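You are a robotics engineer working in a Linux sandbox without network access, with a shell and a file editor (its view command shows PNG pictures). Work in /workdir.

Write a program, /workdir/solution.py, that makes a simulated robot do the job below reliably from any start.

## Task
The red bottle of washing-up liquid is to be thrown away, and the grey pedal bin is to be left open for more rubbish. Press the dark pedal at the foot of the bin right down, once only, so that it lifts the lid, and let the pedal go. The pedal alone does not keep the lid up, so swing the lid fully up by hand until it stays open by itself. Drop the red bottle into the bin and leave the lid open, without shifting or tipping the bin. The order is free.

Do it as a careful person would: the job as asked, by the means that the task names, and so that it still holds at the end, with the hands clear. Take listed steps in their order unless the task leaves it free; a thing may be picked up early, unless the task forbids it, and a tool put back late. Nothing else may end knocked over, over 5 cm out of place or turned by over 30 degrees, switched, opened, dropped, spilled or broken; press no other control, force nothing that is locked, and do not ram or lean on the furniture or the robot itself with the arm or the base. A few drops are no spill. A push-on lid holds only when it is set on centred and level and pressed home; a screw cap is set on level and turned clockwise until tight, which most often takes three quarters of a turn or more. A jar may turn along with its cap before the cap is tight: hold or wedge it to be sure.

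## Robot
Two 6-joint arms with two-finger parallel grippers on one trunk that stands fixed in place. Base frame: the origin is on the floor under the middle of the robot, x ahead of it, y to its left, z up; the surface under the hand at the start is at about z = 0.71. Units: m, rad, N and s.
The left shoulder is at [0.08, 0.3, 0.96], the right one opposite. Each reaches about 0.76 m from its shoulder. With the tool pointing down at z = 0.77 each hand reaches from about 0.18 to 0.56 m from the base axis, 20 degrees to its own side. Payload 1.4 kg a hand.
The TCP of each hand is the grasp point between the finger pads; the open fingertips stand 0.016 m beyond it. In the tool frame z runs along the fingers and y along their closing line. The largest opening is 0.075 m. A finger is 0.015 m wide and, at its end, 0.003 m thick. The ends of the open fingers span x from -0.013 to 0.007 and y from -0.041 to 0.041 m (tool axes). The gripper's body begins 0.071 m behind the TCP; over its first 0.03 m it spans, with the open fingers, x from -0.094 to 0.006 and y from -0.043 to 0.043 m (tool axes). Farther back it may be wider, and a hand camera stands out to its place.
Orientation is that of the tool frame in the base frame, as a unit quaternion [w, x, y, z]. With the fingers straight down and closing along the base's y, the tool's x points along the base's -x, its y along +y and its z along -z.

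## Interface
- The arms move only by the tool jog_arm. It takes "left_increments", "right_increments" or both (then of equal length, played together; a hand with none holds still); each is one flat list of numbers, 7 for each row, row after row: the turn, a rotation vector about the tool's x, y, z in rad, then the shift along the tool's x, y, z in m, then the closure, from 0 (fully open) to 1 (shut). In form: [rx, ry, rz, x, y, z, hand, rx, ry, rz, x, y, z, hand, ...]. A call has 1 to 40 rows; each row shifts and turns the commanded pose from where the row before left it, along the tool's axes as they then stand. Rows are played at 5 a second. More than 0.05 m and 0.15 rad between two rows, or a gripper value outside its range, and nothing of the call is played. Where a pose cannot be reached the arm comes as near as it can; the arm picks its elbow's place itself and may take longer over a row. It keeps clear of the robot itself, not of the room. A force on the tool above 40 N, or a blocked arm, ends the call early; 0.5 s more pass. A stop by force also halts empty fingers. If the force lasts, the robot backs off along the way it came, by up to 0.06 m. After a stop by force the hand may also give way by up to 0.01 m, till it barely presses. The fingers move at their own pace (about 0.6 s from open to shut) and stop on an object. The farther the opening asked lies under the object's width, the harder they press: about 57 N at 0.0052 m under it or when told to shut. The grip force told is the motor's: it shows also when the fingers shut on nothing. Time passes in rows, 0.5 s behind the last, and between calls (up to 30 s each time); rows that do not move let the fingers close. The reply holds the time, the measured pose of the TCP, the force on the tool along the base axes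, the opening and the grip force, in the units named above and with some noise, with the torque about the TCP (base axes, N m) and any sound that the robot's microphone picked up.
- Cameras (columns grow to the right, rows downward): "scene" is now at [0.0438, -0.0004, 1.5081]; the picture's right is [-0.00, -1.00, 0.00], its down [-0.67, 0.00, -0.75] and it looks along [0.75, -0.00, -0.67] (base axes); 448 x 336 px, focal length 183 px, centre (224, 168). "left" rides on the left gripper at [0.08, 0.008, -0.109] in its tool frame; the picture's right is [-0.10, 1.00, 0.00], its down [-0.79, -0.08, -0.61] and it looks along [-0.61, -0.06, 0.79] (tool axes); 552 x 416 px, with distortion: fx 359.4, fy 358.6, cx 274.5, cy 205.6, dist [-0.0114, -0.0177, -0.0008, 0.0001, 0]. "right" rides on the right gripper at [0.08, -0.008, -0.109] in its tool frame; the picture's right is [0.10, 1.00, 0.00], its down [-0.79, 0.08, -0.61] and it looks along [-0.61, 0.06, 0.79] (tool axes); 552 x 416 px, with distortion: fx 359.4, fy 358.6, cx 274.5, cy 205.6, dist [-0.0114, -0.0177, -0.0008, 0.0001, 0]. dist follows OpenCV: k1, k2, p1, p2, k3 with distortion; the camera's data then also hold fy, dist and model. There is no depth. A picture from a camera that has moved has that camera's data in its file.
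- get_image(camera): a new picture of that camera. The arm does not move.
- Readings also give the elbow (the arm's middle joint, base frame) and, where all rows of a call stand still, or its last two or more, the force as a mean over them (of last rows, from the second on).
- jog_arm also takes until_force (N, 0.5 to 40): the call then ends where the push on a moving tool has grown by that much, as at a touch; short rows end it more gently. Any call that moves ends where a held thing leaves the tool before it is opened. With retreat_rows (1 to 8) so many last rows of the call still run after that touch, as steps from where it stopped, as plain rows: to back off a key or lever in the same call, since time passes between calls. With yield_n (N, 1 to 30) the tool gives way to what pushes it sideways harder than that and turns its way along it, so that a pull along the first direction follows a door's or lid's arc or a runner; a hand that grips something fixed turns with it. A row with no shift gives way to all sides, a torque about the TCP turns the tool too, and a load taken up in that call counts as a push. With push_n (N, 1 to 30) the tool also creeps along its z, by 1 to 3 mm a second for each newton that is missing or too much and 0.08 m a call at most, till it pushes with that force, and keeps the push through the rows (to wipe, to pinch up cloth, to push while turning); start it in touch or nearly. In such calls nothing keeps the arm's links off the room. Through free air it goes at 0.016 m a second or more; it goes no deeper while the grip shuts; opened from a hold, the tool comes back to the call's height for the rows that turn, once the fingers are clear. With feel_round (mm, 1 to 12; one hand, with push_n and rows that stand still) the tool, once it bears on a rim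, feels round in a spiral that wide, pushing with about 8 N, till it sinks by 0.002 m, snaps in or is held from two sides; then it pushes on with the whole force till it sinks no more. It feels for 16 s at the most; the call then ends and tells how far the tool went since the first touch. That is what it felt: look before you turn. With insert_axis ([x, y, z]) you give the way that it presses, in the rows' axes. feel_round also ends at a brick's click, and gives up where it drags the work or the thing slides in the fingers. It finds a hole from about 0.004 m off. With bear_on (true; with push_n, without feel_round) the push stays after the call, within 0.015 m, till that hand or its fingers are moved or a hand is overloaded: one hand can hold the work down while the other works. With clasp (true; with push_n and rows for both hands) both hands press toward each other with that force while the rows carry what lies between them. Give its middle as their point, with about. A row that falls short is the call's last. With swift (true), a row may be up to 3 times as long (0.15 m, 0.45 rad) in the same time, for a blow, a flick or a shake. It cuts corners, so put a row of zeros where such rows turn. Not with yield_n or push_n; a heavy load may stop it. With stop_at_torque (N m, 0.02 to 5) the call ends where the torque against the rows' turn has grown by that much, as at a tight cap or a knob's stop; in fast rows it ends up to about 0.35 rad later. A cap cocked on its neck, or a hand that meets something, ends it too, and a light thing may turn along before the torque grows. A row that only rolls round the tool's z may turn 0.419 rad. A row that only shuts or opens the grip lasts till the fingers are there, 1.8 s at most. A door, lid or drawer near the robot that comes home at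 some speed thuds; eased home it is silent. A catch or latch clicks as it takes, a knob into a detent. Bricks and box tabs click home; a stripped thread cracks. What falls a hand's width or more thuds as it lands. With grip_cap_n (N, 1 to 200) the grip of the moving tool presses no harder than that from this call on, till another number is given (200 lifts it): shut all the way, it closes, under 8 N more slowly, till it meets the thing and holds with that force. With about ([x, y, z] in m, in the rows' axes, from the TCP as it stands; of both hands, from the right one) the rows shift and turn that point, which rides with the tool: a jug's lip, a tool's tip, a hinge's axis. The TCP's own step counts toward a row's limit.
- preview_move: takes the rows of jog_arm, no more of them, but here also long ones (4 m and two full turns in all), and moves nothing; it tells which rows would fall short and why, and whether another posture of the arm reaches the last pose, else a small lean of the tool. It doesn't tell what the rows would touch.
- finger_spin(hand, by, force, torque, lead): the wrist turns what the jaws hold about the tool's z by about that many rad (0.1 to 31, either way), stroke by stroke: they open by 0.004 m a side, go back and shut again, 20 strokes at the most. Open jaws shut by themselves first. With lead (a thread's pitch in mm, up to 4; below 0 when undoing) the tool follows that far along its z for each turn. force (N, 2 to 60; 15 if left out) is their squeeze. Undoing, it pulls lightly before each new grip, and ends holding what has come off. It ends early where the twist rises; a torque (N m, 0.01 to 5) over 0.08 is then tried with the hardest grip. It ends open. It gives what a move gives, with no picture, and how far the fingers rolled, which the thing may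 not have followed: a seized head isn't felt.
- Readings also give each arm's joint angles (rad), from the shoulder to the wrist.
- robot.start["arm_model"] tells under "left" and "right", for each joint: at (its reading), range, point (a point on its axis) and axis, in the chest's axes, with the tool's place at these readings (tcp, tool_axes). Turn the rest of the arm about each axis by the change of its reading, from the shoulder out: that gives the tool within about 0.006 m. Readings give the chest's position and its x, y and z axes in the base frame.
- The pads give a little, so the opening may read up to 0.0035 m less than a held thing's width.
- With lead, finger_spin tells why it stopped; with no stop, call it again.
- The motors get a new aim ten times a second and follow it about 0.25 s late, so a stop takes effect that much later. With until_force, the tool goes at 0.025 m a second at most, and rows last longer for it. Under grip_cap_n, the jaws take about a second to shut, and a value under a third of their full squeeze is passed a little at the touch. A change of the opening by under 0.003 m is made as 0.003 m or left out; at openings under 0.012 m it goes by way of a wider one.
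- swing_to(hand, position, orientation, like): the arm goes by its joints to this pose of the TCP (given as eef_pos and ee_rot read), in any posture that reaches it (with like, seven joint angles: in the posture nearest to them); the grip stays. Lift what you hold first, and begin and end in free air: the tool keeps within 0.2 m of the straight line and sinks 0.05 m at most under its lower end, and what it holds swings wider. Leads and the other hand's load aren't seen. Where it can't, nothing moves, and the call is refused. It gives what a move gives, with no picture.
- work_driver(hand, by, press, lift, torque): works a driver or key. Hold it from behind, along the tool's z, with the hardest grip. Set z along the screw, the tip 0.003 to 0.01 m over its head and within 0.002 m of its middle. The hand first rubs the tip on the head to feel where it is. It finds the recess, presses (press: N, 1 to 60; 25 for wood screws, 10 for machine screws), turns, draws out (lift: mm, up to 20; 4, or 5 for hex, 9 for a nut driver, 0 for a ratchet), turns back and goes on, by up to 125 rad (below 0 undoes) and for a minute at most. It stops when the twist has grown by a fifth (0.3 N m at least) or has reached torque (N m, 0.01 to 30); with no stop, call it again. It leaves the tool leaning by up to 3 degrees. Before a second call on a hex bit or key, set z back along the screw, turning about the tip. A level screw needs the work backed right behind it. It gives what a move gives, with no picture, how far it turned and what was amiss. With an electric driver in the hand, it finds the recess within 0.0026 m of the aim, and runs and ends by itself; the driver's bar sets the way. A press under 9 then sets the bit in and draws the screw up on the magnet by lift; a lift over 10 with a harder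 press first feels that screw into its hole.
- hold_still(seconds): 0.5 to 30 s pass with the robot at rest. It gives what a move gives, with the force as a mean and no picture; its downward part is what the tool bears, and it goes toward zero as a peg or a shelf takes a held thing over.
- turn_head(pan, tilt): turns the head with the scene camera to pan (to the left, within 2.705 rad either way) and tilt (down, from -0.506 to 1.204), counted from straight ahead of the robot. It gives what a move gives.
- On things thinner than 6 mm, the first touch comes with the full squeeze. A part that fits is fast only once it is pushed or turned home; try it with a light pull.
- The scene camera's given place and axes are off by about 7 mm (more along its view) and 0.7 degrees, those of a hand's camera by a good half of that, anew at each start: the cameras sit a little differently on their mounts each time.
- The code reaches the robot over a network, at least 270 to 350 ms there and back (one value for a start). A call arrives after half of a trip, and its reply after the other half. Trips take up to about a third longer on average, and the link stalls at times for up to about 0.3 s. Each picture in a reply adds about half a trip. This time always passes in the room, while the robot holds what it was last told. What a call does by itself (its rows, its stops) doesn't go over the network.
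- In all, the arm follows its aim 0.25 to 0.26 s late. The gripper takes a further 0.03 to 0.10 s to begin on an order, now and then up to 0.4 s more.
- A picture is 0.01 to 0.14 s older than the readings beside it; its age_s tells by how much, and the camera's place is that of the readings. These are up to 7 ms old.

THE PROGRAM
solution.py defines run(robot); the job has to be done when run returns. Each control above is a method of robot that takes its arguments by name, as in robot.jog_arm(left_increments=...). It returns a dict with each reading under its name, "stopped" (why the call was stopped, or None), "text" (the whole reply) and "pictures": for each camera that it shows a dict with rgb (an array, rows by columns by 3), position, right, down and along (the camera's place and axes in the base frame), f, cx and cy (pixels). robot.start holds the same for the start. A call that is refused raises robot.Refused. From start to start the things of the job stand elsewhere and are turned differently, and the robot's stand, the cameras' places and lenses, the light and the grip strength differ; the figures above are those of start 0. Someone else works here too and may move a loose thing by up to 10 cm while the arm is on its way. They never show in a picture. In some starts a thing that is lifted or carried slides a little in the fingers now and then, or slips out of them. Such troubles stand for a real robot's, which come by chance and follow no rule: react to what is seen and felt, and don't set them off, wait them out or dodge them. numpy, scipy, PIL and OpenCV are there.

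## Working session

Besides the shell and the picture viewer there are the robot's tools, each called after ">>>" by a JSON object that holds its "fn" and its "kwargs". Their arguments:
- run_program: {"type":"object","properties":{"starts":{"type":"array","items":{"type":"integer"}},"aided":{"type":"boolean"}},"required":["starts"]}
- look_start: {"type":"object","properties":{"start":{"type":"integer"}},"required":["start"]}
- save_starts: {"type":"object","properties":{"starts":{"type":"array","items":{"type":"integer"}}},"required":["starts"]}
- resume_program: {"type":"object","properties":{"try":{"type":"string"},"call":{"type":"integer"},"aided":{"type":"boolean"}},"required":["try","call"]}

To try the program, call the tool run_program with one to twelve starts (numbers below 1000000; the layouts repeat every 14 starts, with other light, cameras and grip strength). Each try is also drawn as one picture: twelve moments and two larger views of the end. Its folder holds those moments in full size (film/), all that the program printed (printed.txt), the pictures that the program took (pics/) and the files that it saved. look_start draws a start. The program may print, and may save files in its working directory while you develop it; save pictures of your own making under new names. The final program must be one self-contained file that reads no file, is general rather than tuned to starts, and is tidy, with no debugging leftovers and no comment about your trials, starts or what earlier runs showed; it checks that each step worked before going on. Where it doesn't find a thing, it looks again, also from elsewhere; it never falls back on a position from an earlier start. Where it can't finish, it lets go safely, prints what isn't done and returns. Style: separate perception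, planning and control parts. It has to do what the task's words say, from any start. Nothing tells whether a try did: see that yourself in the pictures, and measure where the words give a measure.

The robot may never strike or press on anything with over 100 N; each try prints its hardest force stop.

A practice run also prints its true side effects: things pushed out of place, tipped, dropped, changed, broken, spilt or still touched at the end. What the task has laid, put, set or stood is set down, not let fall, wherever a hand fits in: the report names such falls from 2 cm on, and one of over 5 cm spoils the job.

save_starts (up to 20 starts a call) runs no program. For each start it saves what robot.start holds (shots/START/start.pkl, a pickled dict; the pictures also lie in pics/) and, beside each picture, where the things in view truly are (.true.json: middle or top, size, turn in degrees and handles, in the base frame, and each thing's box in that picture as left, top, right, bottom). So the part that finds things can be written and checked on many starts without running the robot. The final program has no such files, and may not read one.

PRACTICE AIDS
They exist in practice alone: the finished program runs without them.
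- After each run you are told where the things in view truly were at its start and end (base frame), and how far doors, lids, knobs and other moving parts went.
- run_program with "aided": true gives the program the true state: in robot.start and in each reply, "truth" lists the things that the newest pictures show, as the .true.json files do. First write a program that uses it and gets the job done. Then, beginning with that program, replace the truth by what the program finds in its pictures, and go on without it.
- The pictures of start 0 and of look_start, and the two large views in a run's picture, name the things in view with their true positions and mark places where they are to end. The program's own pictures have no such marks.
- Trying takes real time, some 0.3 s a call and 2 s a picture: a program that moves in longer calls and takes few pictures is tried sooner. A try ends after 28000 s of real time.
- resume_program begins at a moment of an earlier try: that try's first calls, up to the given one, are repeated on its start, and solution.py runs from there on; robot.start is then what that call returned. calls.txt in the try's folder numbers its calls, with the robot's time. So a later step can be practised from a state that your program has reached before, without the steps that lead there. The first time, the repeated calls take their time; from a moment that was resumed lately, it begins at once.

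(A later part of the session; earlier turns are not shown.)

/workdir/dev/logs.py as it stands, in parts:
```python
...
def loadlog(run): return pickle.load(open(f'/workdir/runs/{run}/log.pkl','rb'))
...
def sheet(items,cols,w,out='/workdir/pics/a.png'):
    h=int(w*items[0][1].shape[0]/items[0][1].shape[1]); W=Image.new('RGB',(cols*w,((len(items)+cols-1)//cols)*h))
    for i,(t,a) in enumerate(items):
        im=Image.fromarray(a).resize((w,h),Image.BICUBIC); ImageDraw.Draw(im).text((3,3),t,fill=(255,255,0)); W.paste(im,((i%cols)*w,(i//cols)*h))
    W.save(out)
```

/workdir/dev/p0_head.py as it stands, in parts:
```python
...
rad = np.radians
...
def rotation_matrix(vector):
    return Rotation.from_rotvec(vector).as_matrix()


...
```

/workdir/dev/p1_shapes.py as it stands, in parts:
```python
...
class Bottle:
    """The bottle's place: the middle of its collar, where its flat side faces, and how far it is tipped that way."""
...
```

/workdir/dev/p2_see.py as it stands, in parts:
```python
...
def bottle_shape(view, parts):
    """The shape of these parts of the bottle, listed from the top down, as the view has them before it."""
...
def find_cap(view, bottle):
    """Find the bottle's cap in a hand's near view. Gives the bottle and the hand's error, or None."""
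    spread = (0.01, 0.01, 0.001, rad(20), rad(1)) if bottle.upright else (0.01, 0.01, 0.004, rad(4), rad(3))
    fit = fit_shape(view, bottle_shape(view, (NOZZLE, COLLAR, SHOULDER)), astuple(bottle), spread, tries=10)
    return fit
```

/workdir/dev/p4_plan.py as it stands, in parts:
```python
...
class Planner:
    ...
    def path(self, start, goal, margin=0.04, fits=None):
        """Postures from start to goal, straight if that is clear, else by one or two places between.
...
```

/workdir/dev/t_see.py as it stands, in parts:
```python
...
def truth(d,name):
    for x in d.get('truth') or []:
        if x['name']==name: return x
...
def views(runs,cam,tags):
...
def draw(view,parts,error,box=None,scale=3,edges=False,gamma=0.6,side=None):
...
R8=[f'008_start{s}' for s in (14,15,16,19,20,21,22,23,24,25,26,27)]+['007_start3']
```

```bash
cd /workdir; cat dev/p3_arm.py dev/p4_plan.py
```

```text
# ---------------------------------------------------------------- planning

LEVEL_TOOL = np.array([[0.0, 0.0, 1.0], [0.0, 1.0, 0.0], [-1.0, 0.0, 0.0]])
FINGERTIP = np.array([0.0, 0.0, 0.016])             # in the tool's axes
FULL_OPENING = 0.075


def tool_axes(heading, pitch, roll=0.0):
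    """The tool's axes; pitch is 0 with level fingers and a right angle with them down."""
    return turn_about(2, heading) @ turn_about(1, pitch) @ LEVEL_TOOL @ turn_about(2, roll)


def heading_of(tool):
    """The heading of a tool whose closing line is about level."""
    return np.arctan2(-tool[..., 0, 1], tool[..., 1, 1])


def hand_balls(opening):
    """Balls (x, y, z, radius) that cover the hand, in the tool's axes; the fingertips come first."""
    gap = opening / 2
    tips = [(0.0, s * (gap + 0.002), z, 0.006) for z in (0.010, -0.005) for s in (-1, 1)]
    fingers = [(x, s * (gap + y), z, r) for x, y, z, r in (
        (-0.018, 0.004, -0.008, 0.007), (-0.002, 0.006, -0.026, 0.009), (-0.032, 0.007, -0.024, 0.009),
        (-0.003, 0.014, -0.050, 0.012), (-0.032, 0.014, -0.048, 0.012), (-0.055, 0.012, -0.044, 0.012),
        (-0.086, 0.015, -0.060, 0.012)) for s in (-1, 1)]
    slide = [(x, y, -0.072, 0.014) for x in (-0.005, -0.044, -0.083) for y in (-0.033, 0.0, 0.033)]
    motors = [(-0.044, 0.0, z, 0.033) for z in (-0.10, -0.13, -0.16, -0.19)]
    camera = [(0.015, 0.0, -0.125, 0.012), (0.05, 0.0, -0.125, 0.012), (0.089, 0.0, -0.121, 0.028)]
    return np.array(tips + fingers + slide + motors + camera)


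TIP_BALLS, FINGER_BALLS = 4, 18


class ArmModel:
    """Closed-form kinematics of one arm, for arrays of postures.

    A posture is (heading, shoulder, elbow, wrist pitch, wrist yaw, roll).
    """
    SHOULDER_OUT, UPPER_ARM, FOREARM, FOREARM_RISE, WRIST = 0.02, 0.264, 0.245, 0.06, 0.0739
    TCP_FROM_WRIST = np.array([0.044, 0.0, 0.1664])
    STIFFNESS = np.array([80.0, 80.0, 80.0, 10.0, 10.0, 10.0])      # N m / rad

    def __init__(self, start, side):
        model = start["arm_model"][side]
        points = np.array(model["point"]) + start["chest position"]
        self.side = side
        self.base = np.array([points[0, 0], points[0, 1], points[1, 2]])
        limits = np.array(model["range"])[[0, 1, 3, 4, 5, 6]]
        limits[0] = -rad(100), rad(100)
        limits[4] -= np.pi / 2
        self.limits = limits

    def frames(self, posture):
        """The joints' places (shoulder, elbow, bend, wrist pitch, wrist yaw), the wrist's axes, the tool's."""
        heading, shoulder, elbow, pitch, yaw, roll = np.moveaxis(posture, -1, 0)
        plane = turn_about(2, heading)
        upper, fore, wrist = (plane @ turn_about(1, a - np.pi / 2)
                              for a in (shoulder, shoulder + elbow, shoulder + elbow + pitch))
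        steps = [self.base + self.SHOULDER_OUT * plane[..., 0], self.UPPER_ARM * upper[..., 0],
                 self.FOREARM_RISE * fore[..., 2], self.FOREARM * fore[..., 0], self.WRIST * wrist[..., 0]]
        tool = wrist @ turn_about(2, yaw) @ LEVEL_TOOL @ turn_about(2, roll)
        return np.cumsum(steps, axis=0), wrist, tool

    def pose(self, posture):
        joints, _, tool = self.frames(posture)
        return joints[-1] + tool @ self.TCP_FROM_WRIST, tool

    def posture(self, position, tool):
        """The posture for a pose, and the angle that it has to spare (below 0: out of reach)."""
        wrist = position - tool @ self.TCP_FROM_WRIST - self.base
        heading = np.arctan2(wrist[..., 1], wrist[..., 0])
        local = turn_about(2, -heading) @ tool
        yaw = np.arcsin(np.clip(local[..., 1, 2], -1, 1))
        lean = np.pi / 2 + np.arctan2(-local[..., 2, 2], local[..., 0, 2])
        roll = np.arctan2(local[..., 1, 0], local[..., 1, 1])
        out = length(wrist[..., :2]) - self.SHOULDER_OUT - self.WRIST * np.sin(lean)
        high = wrist[..., 2] - self.WRIST * np.cos(lean)
        span, upper, fore = np.hypot(out, high), self.UPPER_ARM, np.hypot(self.FOREARM, self.FOREARM_RISE)
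        bend = np.arccos(np.clip((span ** 2 - upper ** 2 - fore ** 2) / (2 * upper * fore), -1, 1))
        shoulder = np.arctan2(out, high) - np.arctan2(fore * np.sin(bend), upper + fore * np.cos(bend))
        elbow = bend + np.arctan2(self.FOREARM_RISE, self.FOREARM)
        posture = np.stack([heading, shoulder, elbow, lean - shoulder - elbow, yaw, roll], -1)
        spare = np.minimum(posture - self.limits[:, 0], self.limits[:, 1] - posture).min(-1)
        stretch = bend - 0.15 - 10 * np.maximum(span - upper - fore, 0)
        return posture, np.minimum(spare, stretch)

    def levers(self, posture):
        """How far the fingertips rise for each radian of each joint."""
        position, tool = self.pose(posture[..., None, :] + 1e-4 * np.eye(7, 6))
        height = (position + tool @ FINGERTIP)[..., 2]
        return (height[..., :6] - height[..., 6:]) / 1e-4

    def give(self, posture):
        """How far the soft joints turn for each newton that pushes the fingertips up."""
        return self.levers(posture) / self.STIFFNESS

    def balls(self, posture, opening, hanging=None):
        """Middles and radii of balls that cover the hand, the arm and, last, what hangs from the hand.

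        Those of a hanging thing are given from the TCP, in level axes with x ahead of the hand.
        """
        (shoulder, elbow, bend, pitch, yaw), wrist, tool = self.frames(posture)
        tcp = (yaw + tool @ self.TCP_FROM_WRIST)[..., None, :]
        links = [(yaw + 0.068 * wrist[..., 2], 0.042), (pitch, 0.048), (elbow, 0.062)]
        links += [(bend + t * (pitch - bend), 0.052 - 0.018 * t) for t in (0.05, 0.25, 0.45, 0.65, 0.85)]
        links += [(shoulder + t * (elbow - shoulder), 0.048) for t in (0.5, 0.75)]
        hand = hand_balls(opening)
        middles = [tcp + hand[:, :3] @ np.swapaxes(tool, -1, -2), np.stack([middle for middle, _ in links], -2)]
        radii = [hand[:, 3], [radius for _, radius in links]]
        if hanging is not None:
            middles.append(tcp + hanging[:, :3] @ turn_about(2, -heading_of(tool)))
            radii.append(hanging[:, 3])
        return np.concatenate(middles, -2), np.concatenate(radii)


def box_gap(*overs):
    """Signed distance to a box or a cylinder, from how far a point lies beyond each of its bounds."""
    overs = np.stack(np.broadcast_arrays(*overs), -1)
    return length(np.maximum(overs, 0)) + np.minimum(overs.max(-1), 0)


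@dataclass(frozen=True)
class Room:
    """What one arm has to keep clear of."""
    bin: Bin
    bottle: Bottle
    other_arm: tuple

    CLUTTER_Z = DESK_Z + 0.11       # the desk counts as bare only before the pedal and round the bottle

    def gaps(self, points):
        """For each obstacle, the points' signed distances to it."""
        z = points[..., 2]
        in_bin = (points - self.bin.point([0.0, 0.0, 0.0])) @ self.bin.axes
        in_lid = (points - self.bin.point(HINGE)) @ self.bin.lid_axes
        from_pedal = in_bin - PEDAL_MIDDLE
        from_disc = in_lid - [-HINGE[0], 0.0, LID_THICKNESS / 2 - 0.002]
        from_tab = np.abs(in_lid - [-0.262, 0.0, 0.002]) - [0.014, 0.037, 0.005]
        from_axis = length(in_bin[..., :2])
        bare = np.maximum(0.22 - length(from_pedal[..., :2]), BIN_RADIUS - from_axis)
        gaps = {
            "wall": box_gap(np.abs(from_axis - BIN_RADIUS + 0.005) - 0.005, z - RIM_Z),
            "lid": np.minimum(box_gap(length(from_disc[..., :2]) - LID_RADIUS,
                                      np.abs(from_disc[..., 2]) - LID_THICKNESS / 2),
                              box_gap(*np.moveaxis(from_tab, -1, 0))),
            "pedal": box_gap(np.abs(from_pedal[..., 0]) - 0.028, np.abs(from_pedal[..., 1]) - 0.04,
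                             from_pedal[..., 2]),
            "desk": z - DESK_Z,
            "trunk": np.minimum(box_gap(points[..., 0] - 0.15, z - 0.88),
                                box_gap(length(points[..., :2]) - 0.07, z - 1.6)),
        }
        middles, radii = self.other_arm
        flat = points.reshape(-1, 3)
        gaps["other arm"] = (distance.cdist(flat, middles) - radii).min(-1).reshape(z.shape) - 0.02
        if self.bottle is not None:
            balls = bottle_balls(self.bottle)
            gaps["bottle"] = (distance.cdist(flat, balls[:, :3]) - balls[:, 3]).min(-1).reshape(z.shape)
            bare = np.maximum(bare, 0.2 - length((points - self.bottle.point(0.14))[..., :2]))
        gaps["clutter"] = box_gap(z - self.CLUTTER_Z, bare)
        return gaps


def bottle_balls(bottle):
    """Balls (x, y, z, radius) that cover the bottle, however it is turned about its axis."""
    heights, radii = np.array([(0.025, 0.043), (0.06, 0.042), (0.095, 0.042), (0.13, 0.042), (0.16, 0.033),
                               (0.185, 0.02), (0.205, 0.016), (0.217, 0.01)]).T
    return np.column_stack([bottle.point(heights), radii])


@dataclass(frozen=True)
class Planner:
    """Judges and finds poses and paths for one arm with a given opening and load."""
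    model: ArmModel
    room: Room
    opening: float
    hanging: np.ndarray = None

    def with_lid(self, angle):
        return replace(self, room=replace(self.room, bin=replace(self.room.bin, lid=angle)))

    def clearance(self, postures, touching=None):
        """The least gap in each posture. Touching maps an obstacle to the balls that may meet it."""
        middles, radii = self.model.balls(postures, self.opening, self.hanging)
        least = np.inf
        for name, gap in self.room.gaps(middles).items():
            gap = gap - radii
            if touching and name in touching:
                gap[..., touching[name]] = np.inf
            least = np.minimum(least, gap.min(-1))
        return least

    def merit(self, positions, tools, touching=None):
        """The clearance of each pose, cut down where a joint is near its limit."""
        postures, spare = self.model.posture(positions, tools)
        merit = 0.2 * (spare - 0.05)
        within = merit > 0
        if within.any():
            merit[within] = np.minimum(merit[within], self.clearance(postures[within], touching))
        return merit

    def path(self, start, goal, margin=0.04, fits=None):
        """Postures from start to goal, straight if that is clear, else by one or two places between.

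        Near the ends, the margin shrinks to the clearance that they have. Fits may rule postures out.
        """
        ends = np.array([start, goal])
        end_gaps = self.clearance(ends) - 0.003
        end_places = self.model.pose(ends)[0]

        def shortfall(routes, steps):
            postures = route_postures(routes, steps)
            away = length(self.model.pose(postures)[0][..., None, :] - end_places)
            wanted = np.minimum(margin, (end_gaps + 0.25 * np.maximum(away - 0.01, 0)).min(-1))
            lack = wanted - self.clearance(postures)
            if fits is not None:
                lack = np.where(fits(postures), lack, 1.0)
            return lack.max(-1)

        if shortfall(ends[None], 60)[0] <= 0:
            return route_postures(ends, 60)
        rng = np.random.default_rng(0)
        low, high = self.model.limits.T + [[0.1], [-0.1]]
        for spread in (0.15, 0.25, 0.35, 0.5, 0.5, 0.7, 0.7, 0.9):
            shares = np.sort(rng.uniform(0, 1, (250, 2, 1)), axis=1)
            offsets = spread * (rng.normal(size=(250, 1, 6)) + 0.5 * rng.normal(size=(250, 2, 6)))
            between = np.clip(start + shares * (goal - start) + offsets, low, high)
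            routes = np.concatenate([np.tile(start, (250, 1, 1)), between, np.tile(goal, (250, 1, 1))], 1)
            routes = routes[shortfall(routes, 5) <= 0]
            for route in routes[np.argsort(length(np.diff(routes, axis=1)).sum(-1))]:
                if shortfall(route[None], 30)[0] <= 0:
                    return route_postures(route, 30)
        return None


def route_postures(routes, steps):
    """Evenly spaced postures along each leg of routes (..., corner, joint)."""
    shares = np.arange(1, steps + 1)[:, None] / steps
    legs = routes[..., :-1, None, :] + shares * np.diff(routes, axis=-2)[..., None, :]
    return np.concatenate([routes[..., :1, :], legs.reshape(routes.shape[:-2] + (-1, 6))], -2)


def bearing(model, point):
    away = point - model.base
    return np.arctan2(away[..., 1], away[..., 0])


PRESS_POINT = PEDAL_MIDDLE + [-0.008, 0.0, 0.0]
TIPS = slice(0, TIP_BALLS)


def plan_press(planner):
    """The tool's axes for pressing the pedal with the shut fingertips, and their merit."""
    bin_ = planner.room.bin
    point = bin_.point(PRESS_POINT)
    swing, pitch, roll = grid(rad(np.arange(-50, 51, 10)), rad(np.arange(40, 81, 5)), rad(np.arange(-90, 91, 15)))
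    tools = tool_axes(bearing(planner.model, point) + swing, pitch, roll)
    touching = {"pedal": slice(0, FINGER_BALLS), "desk": slice(0, FINGER_BALLS)}
    merit = np.min([planner.merit(point + rise * UP - tools @ FINGERTIP, tools, touching)
                    for rise in (0.05, 0.0, -PEDAL_TRAVEL)], 0)
    best = np.argmax(np.minimum(merit, 0.035) + 0.008 * pitch - 0.004 * np.abs(swing) - 0.002 * np.abs(roll))
    return tools[best], merit[best]


def plan_push(planner):
    """Where on the lid's underside the shut fingertips push it up, the tool's axes, and their merit."""
    bin_ = planner.room.bin
    reach, side, swing, pitch, roll = grid((0.17, 0.19, 0.21), (-0.05, -0.025, 0.0, 0.025, 0.05),
                                           rad(np.arange(-45, 46, 15)), rad([-30, -20, -10, 0]), rad([-50, -25, 0, 25, 50]))
    spots = np.column_stack([-reach, side, np.full_like(reach, -0.002)])
    tools = tool_axes(bearing(planner.model, bin_.point(HINGE)) + swing, pitch, roll)
    merit = np.inf
    for lid, hand in ((LID_BY_PEDAL, LID_BY_PEDAL - rad(14)), (LID_BY_PEDAL,) * 2, (LID_OPEN,) * 2):
        tips = replace(bin_, lid=hand).lid_point(spots)
        merit = np.minimum(merit, planner.with_lid(lid).merit(tips - tools @ FINGERTIP, tools, {"lid": slice(0, 10)}))
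    square = tools[:, :, 2] @ bin_.axes[:, 0]
    best = np.argmax(np.minimum(merit, 0.025) + 0.02 * square + 0.1 * reach - 0.05 * np.abs(side) - 0.003 * np.abs(roll))
    return spots[best], tools[best], merit[best]


GRIP_POINT = np.array([-0.003, 0.0, -0.004])        # where the collar is to lie, in the tool's axes
STAND_OFF = 0.10
LEAN_IN_GRIP = rad(20)                              # the bottle leans so far before it swivels in the fingers


def hanging_balls():
    """Balls that cover the held bottle, whether it hangs plumb or leans ahead."""
    axes = turn_about(1, np.array([0.0, -LEAN_IN_GRIP])) @ UP
    return np.vstack([bottle_balls(Bottle(-COLLAR_MIDDLE * axis, 0.02 * axis))[:6] for axis in axes])


def plan_grip(planner):
    """The tool's axes for taking the bottle by its collar, with the closing line level, and their merit."""
    bottle = planner.room.bottle
    collar = bottle.point(COLLAR_MIDDLE)
    swing, pitch = grid(rad(np.arange(-60, 61, 5)), rad(np.arange(0, 61, 5)))
    tools = tool_axes(bearing(planner.model, collar) + swing, pitch)
    grips = collar - tools @ GRIP_POINT
    touching = {"bottle": slice(0, FINGER_BALLS)}
    merit = np.min([planner.merit(grips + offset, tools, touching)
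                    for offset in (-STAND_OFF * tools[..., 2], 0.0, 0.08 * UP)], 0)
    best = np.argmax(np.minimum(merit, 0.035) - 0.01 * np.abs(pitch - rad(10)) - 0.015 * np.abs(swing))
    return tools[best], merit[best]


CARRY_Z = RIM_Z + COLLAR_MIDDLE + 0.04


def plan_drop(planner, source):
    """Three poses that bring the held bottle from over its source into the bin: beside, over and in it."""
    bin_, model = planner.room.bin, planner.model
    middle = bin_.point([0.0, 0.0, CARRY_Z])
    heading = bearing(model, middle)
    ahead = turn_about(2, heading)[:, 0]

    short, pitch = grid(np.arange(0.02, 0.061, 0.005), rad(np.arange(-25, 11, 2.5)))
    places, tools = middle - short[:, None] * ahead, tool_axes(heading, pitch)
    spare = model.posture(places, tools)[1]
    best = np.argmax(np.minimum(spare, 0.3) - 4 * short + 0.1 * pitch)
    over, carry_pitch = (places[best], tools[best]), pitch[best]
    if spare[best] < 0.05:
        return None

    away, round_ = grid(np.arange(0.22, 0.33, 0.02), rad(np.arange(-180, 180, 5)))
    places = middle + away[:, None] * turn_about(2, round_)[..., 0]
    tools = tool_axes(bearing(model, places), carry_pitch)
    below = np.min([planner.merit(places - drop * UP, tools) for drop in (0.0, 0.1)], 0)
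    best = np.argmax(np.minimum(below, 0.045) - 0.1 * length((places - source)[:, :2]))
    beside = places[best], tools[best]
    if below[best] < 0.02:
        return None

    short, pitch, sink = grid(np.arange(0.01, 0.051, 0.01), carry_pitch + rad(np.arange(0, 21, 5)),
                              np.arange(0.0, 0.2, 0.01))
    places, tools = middle - short[:, None] * ahead - sink[:, None] * UP, tool_axes(heading, pitch)
    merit = replace(planner, hanging=planner.hanging[:6]).merit(places, tools)
    best = np.argmax(np.minimum(merit, 0.028) + 0.05 * sink - 0.03 * short)
    return beside, over, (places[best], tools[best])
```

```bash
cd /workdir; cat dev/p5_ctl.py dev/dbg.py dev/e6.py; cat dev/logs.py dev/t_see.py
```

```text
# ----------------------------------------------------------------- control

OPEN, SHUT = 0.0, 1.0


class Stopped(Unfinished):
    """The robot ended a move early."""


class Arm:
    """Moves one arm.

    The goal is the posture that the arm is to take. Its joints are soft, so the aim that the robot is
    given lies beyond the goal: by what they give under the load, and by a trim learnt from the readings.
    """
    ROW_SHIFT, ROW_TURN, MOST_ROWS = 0.04, 0.13, 40

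    def __init__(self, robot, side):
        self.robot, self.side = robot, side
        self.model = ArmModel(robot.start, side)
        self.reading = robot.start
        self.closure = OPEN
        self.start_afresh(load=0.0)

    def start_afresh(self, load):
        """Take the present posture as the goal. The load is the upward force on the fingertips."""
        self.goal, self.load, self.trim = self.posture, load, np.zeros(6)
        self.aim = self.model.pose(self.goal - load * self.model.give(self.goal))

    @property
    def pose(self):
        w, x, y, z = self.reading[f"{self.side}_ee_rot"]
        return np.array(self.reading[f"{self.side}_eef_pos"]), Rotation.from_quat([x, y, z, w]).as_matrix()

    @property
    def posture(self):
        return self.model.posture(*self.pose)[0]

    @property
    def tip(self):
        position, tool = self.pose
        return position + tool @ FINGERTIP

    @property
    def miss(self):
        """The way from where the hand is to where it is to be."""
        return self.model.pose(self.goal)[0] - self.pose[0]

    @property
    def opening(self):
        return self.reading[f"{self.side}_width"]

    def play(self, rows):
        flat = [float(value) for row in rows for value in (*row, self.closure)]
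        self.reading = self.robot.jog_arm(**{f"{self.side}_increments": flat})
        reason = self.reading["stopped"]
        if reason:
            self.wait(1.0)
            self.start_afresh(self.load)
            raise Stopped(f"the {self.side} arm was stopped: {reason}")

    def wait(self, seconds):
        self.reading = self.robot.hold_still(seconds=seconds)

    def grip(self, closure):
        self.closure = closure
        self.play(np.zeros((1, 6)))

    def lead(self, positions, tools, pace):
        """Lead the aim through these poses, easing in and out."""
        positions = np.vstack([self.aim[0], positions])
        turns = Rotation.from_matrix(np.concatenate([[self.aim[1]], tools]))
        costs = np.maximum(length(np.diff(positions, axis=0)) / self.ROW_SHIFT,
                           (turns[:-1].inv() * turns[1:]).magnitude() / self.ROW_TURN) / pace
        marks = np.concatenate([[0.0], np.cumsum(costs + 1e-6)])
        rows_in_all = np.pi / 2 * marks[-1]
        calls = int(np.ceil(rows_in_all / self.MOST_ROWS))
        count = max(int(np.ceil(rows_in_all / calls)), 2)
        eased = (1 - np.cos(np.pi * np.arange(1, count + 1) / count)) / 2
        for call in range(calls):
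            at = np.minimum((call + eased) / calls, 1.0) * marks[-1]
            places = np.column_stack([np.interp(at, marks, column) for column in positions.T])
            rows = []
            for place, tool in zip(places, Slerp(marks, turns)(at).as_matrix()):
                position, axes = self.aim
                rows.append([*rotation_vector(axes.T @ tool), *((place - position) @ axes)])
                self.aim = place, tool
            self.play(rows)

    def follow(self, postures, pace=1.0, load=None):
        """Lead the goal through these postures, while the load changes evenly to a new one."""
        loads = np.linspace(self.load, self.load if load is None else load, len(postures) + 1)[1:]
        aims = postures + self.trim - loads[:, None] * self.model.give(postures)
        self.goal, self.load = postures[-1], loads[-1]
        self.lead(*self.model.pose(aims), pace)

    def move(self, position, tool=None, pace=1.0, load=None):
        """Lead the goal along a straight line."""
        start, axes = self.model.pose(self.goal)
        turn = np.zeros(3) if tool is None else rotation_vector(axes.T @ tool)
        shares = np.linspace(0.05, 1.0, 20)[:, None]
        postures, spare = self.model.posture(start + shares * (position - start), axes @ rotation_matrix(shares * turn))
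        if spare[-1] < 0 or spare.min() < -0.1:
            raise Unfinished(f"the {self.side} arm does not reach so far")
        self.follow(postures, pace, load)

    def shift(self, step, pace=1.0, load=None):
        self.move(self.model.pose(self.goal)[0] + step, pace=pace, load=load)

    def learn(self):
        """In free air: from the next move on, make up for what the joints now lag behind the goal."""
        self.trim = np.clip(self.trim + self.goal - self.posture, -0.06, 0.06)

    def settle(self, within=0.003, tries=4):
        """In free air: bring the hand close to its goal."""
        for _ in range(tries):
            if length(self.miss) < within:
                break
            self.learn()
            self.follow(self.goal[None], pace=0.3)


np.set_printoptions(precision=4, suppress=True, linewidth=200)
DETAIL=open('detail.txt','w')
def truth(d,name):
    for x in d.get('truth') or []:
        if x['name']==name: return x
def show(arm,tag):
    d=arm.reading; p,R=arm.pose
    a=truth(d,'pedal'); b=truth(d,'pedal bin lid'); c=truth(d,'pedal bin'); w=truth(d,'washing-up liquid')
    mm=lambda v: ','.join(str(int(round(1000*x))) for x in v)
    print(tag,arm.side[0],d['t'],mm(p),'miss',mm(arm.miss),'F',','.join(str(round(x)) for x in d[arm.side+'_ft_force']),'w',mm([arm.opening]),d['stopped'] or '',
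          '|',a and a['now'],b and b['now'],c and (mm(c['centre'][:2]),c['yaw'],c['tilt']),w and (mm(w['centre']),w['tilt']),d.get('heard',''),file=DETAIL,flush=True)
def true_bin(d):
    c=truth(d,'pedal bin'); return Bin(*c['centre'][:2],rad(c['yaw']+90))
def true_bottle(d):
    f=np.r_[truth(d,'washing-up liquid')['centre'][:2],DESK_Z]; return Bottle(f,f+UP*BOTTLE_HEIGHT)
import pickle
class Logged:
    """dev wrapper: keeps every reply for offline work"""
    def __init__(s,robot):
        s._r=robot; s.start=robot.start; s.Refused=robot.Refused; s.log=[('start',{},robot.start)]; s.tag=''
    def __getattr__(s,name):
        f=getattr(s._r,name)
        def call(**kw):
            d=f(**kw); s.log.append((name,dict(kw,tag=s.tag),d)); return d
        return call
    def save(s): pickle.dump(s.log,open('log.pkl','wb'))
def run(robot):
    robot=Logged(robot)
    try: go(robot)
    except Unfinished as e:
        print(e); robot.get_image(camera='scene'); robot.get_image(camera='left')
    finally: robot.save()
def go(robot):
    L,R=Arm(robot,'left'),Arm(robot,'right')
    S=dict(b=true_bin(robot.start),bo=true_bottle(robot.start))
    def planner(a,hang=None):
        o=R if a is L else L
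        return Planner(a.model,Room(S['b'],S['bo'],o.model.balls(o.posture,o.opening)),a.opening,hang)
    def travel(a,p,T,hang=None,fits=None,pace=1.0):
        path=planner(a,hang).path(a.goal,a.model.posture(p,T)[0],fits=fits); a.follow(path[1:],pace)
    def pic(c,tag): robot.tag=tag; d=robot.get_image(camera=c); robot.tag=''; return d
    ready=lambda a:(np.array([0.27,0.33 if a is L else -0.33,0.98]),tool_axes(0,rad(80)))
    for a in(L,R):
        a.closure=SHUT; a.move(*ready(a))
    pic('scene','ready')
    b=S['b']; T,m=plan_press(planner(L))
    pt=b.point(PRESS_POINT)-T@FINGERTIP
    travel(L,pt+0.05*UP-0.06*T[:,2],T)
    pic('left','far')
    L.move(pt+0.05*UP,pace=0.4); show(L,'h50')
    pic('left','hover')
    L.shift(-0.015*UP,pace=0.3); show(L,'h35'); L.learn()
    L.shift(-0.015*UP,pace=0.3); show(L,'h20'); L.learn()
    pic('scene','near')
    z=L.pose[0][2]; load=0; stalls=0; top=None
    for i in range(45):
        L.move(np.r_[pt[:2],z-0.004],pace=0.15,load=load)
        moved=z-L.pose[0][2]; z=L.pose[0][2]
        show(L,f'press {load:.1f} {1000*moved:.1f}')
        if moved<0.002:
            load+=1.5; stalls+=1
        else: stalls=0
        if stalls>=3 and truth(L.reading,'pedal')['now']>6 or load>30: break
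    pic('scene','pressed')
    b=S['b']=replace(b,lid=LID_BY_PEDAL)
    sp,T2,m=plan_push(planner(R))
    at=lambda a: replace(b,lid=rad(a)).lid_point(sp)-T2@FINGERTIP
    travel(R,at(51),T2)
    pic('scene','before')
    a=84
    for k in range(4):
        R.move(at(a-8),pace=0.4); R.move(at(a),pace=0.15); show(R,f'push{a:.1f}')
        R.move(at(51),pace=0.3); d=pic('scene','back')
        now=truth(d,'pedal bin lid')['now']
        if now>92: break
        a+=93.5-now
    S['b']=b=replace(b,lid=LID_OPEN)
    travel(R,*ready(R))
    L.trim[:]=0; L.shift(0.04*UP,pace=0.15,load=0); show(L,'release')
    L.shift(0.04*UP,pace=0.5); show(L,'release')
    L.trim[:]=0
    travel(L,*ready(L))
    d=pic('scene','open')
    bo=S['bo']=true_bottle(d)
    L.grip(OPEN)
    T,m=plan_grip(planner(L)); g=bo.point(COLLAR_MIDDLE)-T@GRIP_POINT
    travel(L,g-STAND_OFF*T[:,2],T); show(L,'pre')
    d=pic('left','pre')
    bo=S['bo']=true_bottle(d); g=bo.point(COLLAR_MIDDLE)-T@GRIP_POINT+0.005*UP
    L.move(g-0.06*T[:,2],pace=0.4); show(L,'pre2'); L.learn(); pic('left','pre2')
    L.move(g-0.03*T[:,2],pace=0.4); show(L,'pre3'); L.learn(); pic('left','pre3')
    L.move(g,pace=0.4); show(L,'at'); L.settle(0.002); show(L,'at'); pic('left','at')
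    L.grip(SHUT); show(L,'shut'); pic('left','shut')
    L.shift(0*UP,pace=0.3,load=-6); show(L,'load')
    for k in range(3):
        L.shift(0.025*UP,pace=0.3); show(L,f'lift {L.load:.1f}')
        L.load-=L.miss[2]/(L.model.levers(L.goal)@L.model.give(L.goal))
    pic('left','lift'); pic('scene','lift')
    S['bo']=None
    beside,over,inn=plan_drop(planner(L,hanging_balls()),g)
    level=lambda q: np.abs(L.model.pose(q)[1][...,2,1])<0.1
    travel(L,*beside,hang=hanging_balls(),fits=level,pace=0.6); show(L,'beside'); L.settle(0.006); show(L,'beside')
    pic('left','beside'); pic('scene','beside')
    L.move(*over,pace=0.5); show(L,'over'); L.settle(0.006); show(L,'over')
    pic('left','over'); pic('scene','over')
    L.move(*inn,pace=0.4); show(L,'in'); L.settle(0.006); show(L,'in')
    pic('left','in'); pic('scene','in')
    L.grip(OPEN); L.wait(1.0); L.start_afresh(0.0); show(L,'dropped')
    pic('left','dropped'); pic('scene','dropped')
    travel(L,*ready(L)); show(L,'end')
    pic('scene','end')
import pickle,numpy as np
from PIL import Image, ImageDraw
def loadlog(run): return pickle.load(open(f'/workdir/runs/{run}/log.pkl','rb'))
def pics(run):
    out=[]
    for i,(n,kw,d) in enumerate(loadlog(run)):
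        for c,p in (d.get('pictures') or {}).items(): out.append((i,kw.get('tag',''),c,p,d))
    return out
def sheet(items,cols,w,out='/workdir/pics/a.png'):
    h=int(w*items[0][1].shape[0]/items[0][1].shape[1]); W=Image.new('RGB',(cols*w,((len(items)+cols-1)//cols)*h))
    for i,(t,a) in enumerate(items):
        im=Image.fromarray(a).resize((w,h),Image.BICUBIC); ImageDraw.Draw(im).text((3,3),t,fill=(255,255,0)); W.paste(im,((i%cols)*w,(i//cols)*h))
    W.save(out)
import sys,pickle,json,time,glob; sys.path.insert(0,'dev')
exec(''.join(open(f).read() for f in sorted(glob.glob('dev/p[0-4]*.py'))))
from logs import *
from lib0 import quat_to_mat
np.set_printoptions(precision=4,suppress=True,linewidth=180)
def truth(d,name):
    for x in d.get('truth') or []:
        if x['name']==name: return x
def true_bin(d):
    c=truth(d,'pedal bin'); l=truth(d,'pedal bin lid'); return Bin(*c['centre'][:2],rad(c['yaw']+90),rad(l['now']) if l else 0)
def views(runs,cam,tags):
    for r in runs:
        log=loadlog(r); last=None
        for i,(n,kw,d) in enumerate(log):
            if 'left_eef_pos' in d: last=d
            p=(d.get('pictures') or {}).get(cam)
            if p is not None and kw.get('tag','start') in tags:
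                tip=None if cam=='scene' else np.array(last[cam+'_eef_pos'])+quat_to_mat(last[cam+'_ee_rot'])@[0,0,-0.2]
                yield r,kw.get('tag','start'),View(p,None,tip),d,log[0][2]
def draw(view,parts,error,box=None,scale=3,edges=False,gamma=0.6,side=None):
    o=Outline(view,parts,error); _,w=view.nearest_edges(o.pixels,o.normals,1.5)
    if box is None:
        c=(o.pixels.min(0)+o.pixels.max(0))/2; h=side or (o.pixels.max(0)-o.pixels.min(0)).max()/2+10; box=(*(c-h),*(c+h))
    x0,y0,x1,y1=map(int,box); im=Image.fromarray((255*(view.rgb/255)**gamma).astype('uint8')).crop((x0,y0,x1,y1)); s=480/(x1-x0)
    im=im.resize((480,int((y1-y0)*s)),Image.BICUBIC); dr=ImageDraw.Draw(im)
    if edges:
        k=view.tree.data[:,4]
        for p,f in zip(view.edges[:,:2],k):
            if f<2: dr.point(tuple((p+0.5-[x0,y0])*s),fill=(0,255,255) if f<1 else (0,0,255))
    for p,ww in zip(o.pixels,w):
        q=(p+0.5-[x0,y0])*s; dr.ellipse((*(q-0.8),*(q+0.8)),fill=(0,255,0) if ww>0.5 else (255,255,0))
    return np.array(im)
R8=[f'008_start{s}' for s in (14,15,16,19,20,21,22,23,24,25,26,27)]+['007_start3']
```

View /workdir/start0/pics/000_scene.png

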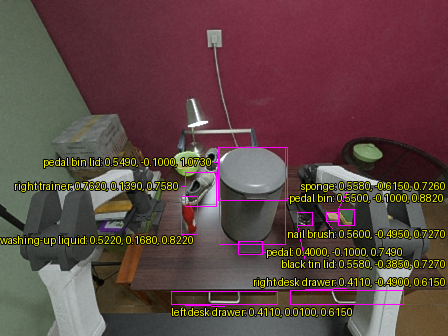

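```bash
cd /workdir; cat dev/t_bot.py dev/t_bin2.py dev/t_plan.py; ls runs; ls runs/008_start14 runs/008_start14/pics; python3 - <<'E'
import sys; sys.path.insert(0,'dev')
from logs import *
l=loadlog('008_start14')
print(l[0][2]['truth'])
print([k for k in l[3][2]])
E
```

```text
exec(open('dev/t_see.py').read())
for r in R8:
    for _,t,v,d,st in views([r],'scene',('start','open','end')):
        t0=time.time(); w=truth(st,'washing-up liquid'); F=find_bottle(v)
        print(r[4:],t,round(time.time()-t0,1),*[f"[{'S' if abs(f.figures[4])<.5 else 'L'} {f.score:.0f} {((f.figures[:2]-w['centre'][:2])*1e3).round()} {f.matched.round(1)}]" for f in sorted(F,key=lambda f:-f.score)[:3]])
exec(open('dev/t_see.py').read())
for s in range(14):
    st=pickle.load(open(f'shots/{s}/start.pkl','rb')); v=View(st['pictures']['scene']); tb=true_bin({'truth':json.load(open(f'shots/{s}/pics/000_scene.true.json'))['things']})
    F=[]; _fs=fit_shape
    def spy(*a,**k):
        f=_fs(*a,**k); F.append(f); return f
    fit_shape=spy; res=find_bin(v,0.0,0.0); fit_shape=_fs
    print(s,res is not None,((F[-1].figures-astuple(tb)[:3])*[1e3,1e3,57.3]).round(1),F[-1].matched.round(2))
import sys,pickle,json,time; sys.path.insert(0,'dev')
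exec(''.join(open(f'dev/{f}.py').read() for f in('p0_head','p1_shapes','p3_arm','p4_plan')))
from lib0 import quat_to_mat
np.set_printoptions(precision=3,suppress=True,linewidth=160)
def hpr(R):
    h=np.arctan2(R[1,2],R[0,2]); p=-np.arcsin(R[2,2]); L=tool_axes(h,p).T@R
    return np.degrees([h,p,np.arctan2(L[1,0],L[0,0])]).round()
def layout(s):
    st=pickle.load(open(f'shots/{s}/start.pkl','rb')); T={t['name']:t for t in json.load(open(f'shots/{s}/pics/000_scene.true.json'))['things']}
    b=Bin(*T['pedal bin']['centre'][:2],rad(T['pedal bin']['yaw']+90)); f=np.r_[T['washing-up liquid']['centre'][:2],DESK_Z]
    return st,b,Bottle(f,f+UP*BOTTLE_HEIGHT)
if __name__=='__main__':
  for s in (0,2,3,6,11,13):
    st,b,bo=layout(s)
    M={k:ArmModel(st,k) for k in('left','right')}
    Q={k:M[k].posture(np.array(st[k+'_eef_pos']),quat_to_mat(st[k+'_ee_rot']))[0] for k in M}
    far=(np.array([[0,0,5.]]),np.array([0.]))
    for k in M:
        t=time.time()
        P=Planner(M[k],Room(b,bo,far),0.0)
        R,m=plan_press(P); q=M[k].posture(b.point(PRESS_POINT)+0.05*UP-R@FINGERTIP,R)[0]
        path=P.path(Q[k],q)
        sp,R2,m2=plan_push(P)
        print(s,k,'press',hpr(R),round(m,3),q,None if path is None else len(path),'push',sp,hpr(R2),round(m2,3),round(time.time()-t,1))
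002_start0
003_start0
004_start0
005_start0
006_start3
006_start4
007_start3
008_start14
008_start15
008_start16
008_start19
008_start20
008_start21
008_start22
008_start23
008_start24
008_start25
008_start26
008_start27
runs/008_start14:
calls.txt
detail.txt
film
film.png
log.pkl
pics
printed.txt
solution.py

runs/008_start14/pics:
000_left.json
000_left.png
000_right.json
000_right.png
000_scene.json
000_scene.png
003_scene.json
003_scene.png
006_left.json
006_left.png
008_left.json
008_left.png
012_scene.json
012_scene.png
035_scene.json
035_scene.png
038_scene.json
038_scene.png
043_scene.json
043_scene.png
048_scene.json
048_scene.png
056_scene.json
056_scene.png
060_left.json
060_left.png
062_left.json
062_left.png
064_left.json
064_left.png
067_left.json
067_left.png
069_left.json
069_left.png
075_left.json
075_left.png
076_scene.json
076_scene.png
080_left.json
080_left.png
081_scene.json
081_scene.png
084_left.json
084_left.png
086_scene.json
086_scene.png
089_left.json
089_left.png
090_scene.json
090_scene.png
093_left.json
093_left.png
094_scene.json
094_scene.png
096_scene.json
096_scene.png
[{'name': 'pedal', 'centre': [0.4, -0.1, 0.749], 'handles': [[0.397, -0.1, 0.754]], 'moves': 'turns', 'axis': [0.0, -1.0, 0.0], 'pivot': [0.645, -0.1, 0.746], 'now': -0.0, 'shut_open': [0.0, 6.0]}, {'name': 'pedal bin lid', 'centre': [0.549, -0.1, 1.073], 'handles': [[0.413, -0.1, 1.061]], 'moves': 'turns', 'axis': [0.0, 1.0, 0.0], 'pivot': [0.675, -0.1, 1.059], 'now': -0.0, 'shut_open': [0.0, 94.0]}, {'name': 'washing-up liquid', 'centre': [0.522, 0.168, 0.822], 'size': [0.078, 0.05, 0.225], 'yaw': 20.0, 'tilt': 0, 'foot_top_z': [0.71, 0.935]}, {'name': 'pedal bin', 'centre': [0.55, -0.1, 0.882], 'size': [0.25, 0.25, 0.345], 'yaw': -90.0, 'tilt': 0, 'foot_top_z': [0.71,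 1.055]}, {'name': 'black tin lid', 'centre': [0.558, -0.385, 0.727], 'size': [0.076, 0.074, 0.011], 'yaw': -90.0, 'tilt': 0, 'foot_top_z': [0.721, 0.732]}, {'name': 'black polish tin', 'centre': [0.558, -0.385, 0.719], 'size': [0.072, 0.072, 0.019], 'yaw': -90.0, 'tilt': 0, 'foot_top_z': [0.71, 0.729]}, {'name': 'nail brush', 'centre': [0.56, -0.495, 0.727], 'size': [0.095, 0.036, 0.034], 'yaw': -102.0, 'tilt': 0, 'foot_top_z': [0.71, 0.744]}, {'name': 'right desk drawer', 'centre': [0.411, -0.49, 0.615], 'handles': [[0.236, -0.49, 0.63]], 'moves': 'slides', 'axis': [-1.0, 0.0, 0.0], 'now': 0.0, 'shut_open': [0.0, 0.26]}, {'name': 'sticker', 'centre': [0.712, -0.23, 0.71], 'size': [0.048, 0.025, 0.0], 'yaw': -80.0, 'tilt': 0, 'foot_top_z': [0.71, 0.71]}, {'name': 'sponge', 'centre': [0.558, -0.615, 0.726], 'corners': [[0.591, -0.658, 0.713], [0.585, -0.568, 0.713], [0.525, -0.572, 0.713], [0.531, -0.662, 0.727]], 'top_z': 0.742}, {'name': 'left desk drawer', 'centre': [0.411, 0.01, 0.615], 'handles': [[0.236, 0.01, 0.63]], 'moves': 'slides', 'axis': [-1.0, 0.0, 0.0], 'now': 0.0, 'shut_open': [0.0, 0.26]}, {'name': 'right trainer', 'centre': [0.762, 0.139, 0.758], 'size': [0.258, 0.095, 0.095], 'yaw': -29.0, 'tilt': 0, 'foot_top_z': [0.71, 0.805]}, {'name': 'yellow toothbrush', 'centre': [0.757, -0.114, 0.718], 'size': [0.183, 0.013, 0.015], 'yaw': 20.0, 'tilt': 0, 'foot_top_z': [0.71, 0.725]}]
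['stopped', 'text', 'taken', 'truth', 'pictures']
```

```bash
cd /workdir; cat > dev/t_cap.py <<'E'
exec(open('dev/t_see.py').read())
items=[]
rng=np.random.default_rng(1)
for r in R8[int(sys.argv[1]):int(sys.argv[2])]:
    for _,t,v,d,st in views([r],'left',('pre','pre2','pre3','at')):
        w=truth(st,'washing-up liquid'); t0=time.time()
        g=Bottle(*(np.array(w['centre'][:2])+rng.normal(size=2)*0.008),STANDING_Z,rad(w['yaw']+90+rng.normal()*15),0.0)
        f=find_cap(v,g); b=Bottle(*f.figures)
        # collar in the read frame
        c=(b.collar-v.pivot-f.error[:3])@rotation_matrix(f.error[3:])+v.pivot
        print(r[4:],t,round(time.time()-t0,1),round(f.score),f.matched.round(2),'read-frame collar - true',((c-np.r_[w['centre'][:2],STANDING_Z])*1e3).round(1),'err',(f.error*np.repeat([1e3,57.3],3)).round(1))
        items.append((r[4:]+t,draw(v,bottle_shape(v,(NOZZLE,COLLAR,SHOULDER))(*f.figures),f.error,box=(0,0,552,416))))
sheet(items,4,480)
E
python3 dev/t_cap.py 0 4
```

```text
start14 pre 1.0 72 [0.8  0.85 0.9 ] read-frame collar - true [-0.6 -3.1 17.1] err [ 1.5  1.  -9.5  2.4  0.9  0.7]
start14 pre2 1.1 84 [0.77 0.84 0.89] read-frame collar - true [ 0.4 -3.  15.7] err [-3.7  1.8 -7.2  3.   1.2  0.4]
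start14 pre3 1.2 96 [0.77 0.83 0.93] read-frame collar - true [ 0.4 -2.9 14.6] err [-1.4  1.3 -8.1  2.1  1.2  0.4]
start14 at 1.2 117 [0.77 0.85 0.89] read-frame collar - true [ 1.1 -2.3 13.9] err [  0.2   0.  -13.3   1.6  -0.4   0.3]
start15 pre 1.1 52 [0.78 0.82 0.88] read-frame collar - true [  5.1  -2.2 -15. ] err [-5.6 -0.2  8.6  0.6 -1.4 -0. ]
start15 pre2 1.1 66 [0.9  0.77 0.62] read-frame collar - true [  7.8  -0.7 -14.5] err [-4.6  0.2 -3.8 -0.2 -4.3  0.3]
start15 pre3 1.3 74 [0.83 0.83 0.68] read-frame collar - true [  9.9   0.9 -12.8] err [-8.9 -0.7 -0.8 -0.1 -3.6 -0.2]
start15 at 1.4 93 [0.78 0.84 0.81] read-frame collar - true [ 12.    1.4 -10.4] err [-7.3  2.8  1.5  0.4 -2.7  0.3]
start16 pre 1.0 59 [0.89 0.74 0.87] read-frame collar - true [ 3.2  1.3 -9.2] err [-8.2 -1.9  1.4  0.4 -2.1 -3. ]
start16 pre2 1.1 74 [0.89 0.77 0.87] read-frame collar - true [ 6.5 -0.4 -7.8] err [-4.6  1.   2.8  1.1 -2.  -0.6]
start16 pre3 1.1 85 [0.88 0.79 0.82] read-frame collar - true [ 9.4 -2.3 -6.3] err [ 2.3 -2.7  2.9  1.3 -1.8 -0.5]
start16 at 1.2 97 [0.81 0.74 0.73] read-frame collar - true [ 9.7 -2.9 -4.7] err [ 0.8  1.9 -1.4  0.8 -2.6  0.8]
start19 pre 1.0 64 [0.86 0.77 0.89] read-frame collar - true [ 3.  -6.   2.6] err [-1.9 -1.8 -1.1  1.5 -0.7 -1.1]
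start19 pre2 1.0 74 [0.82 0.77 0.86] read-frame collar - true [ 5.  -6.7  3.1] err [-1.2 -1.  -1.2  1.7 -0.7 -0.7]
start19 pre3 1.1 82 [0.79 0.78 0.72] read-frame collar - true [ 6.2 -7.   3.7] err [-2.5 -0.1 -3.5  1.5 -1.  -0.5]
start19 at 1.3 97 [0.74 0.77 0.78] read-frame collar - true [ 5.8 -5.1  3.8] err [-2.7  1.8 -8.6  0.8 -2.3  0. ]
```

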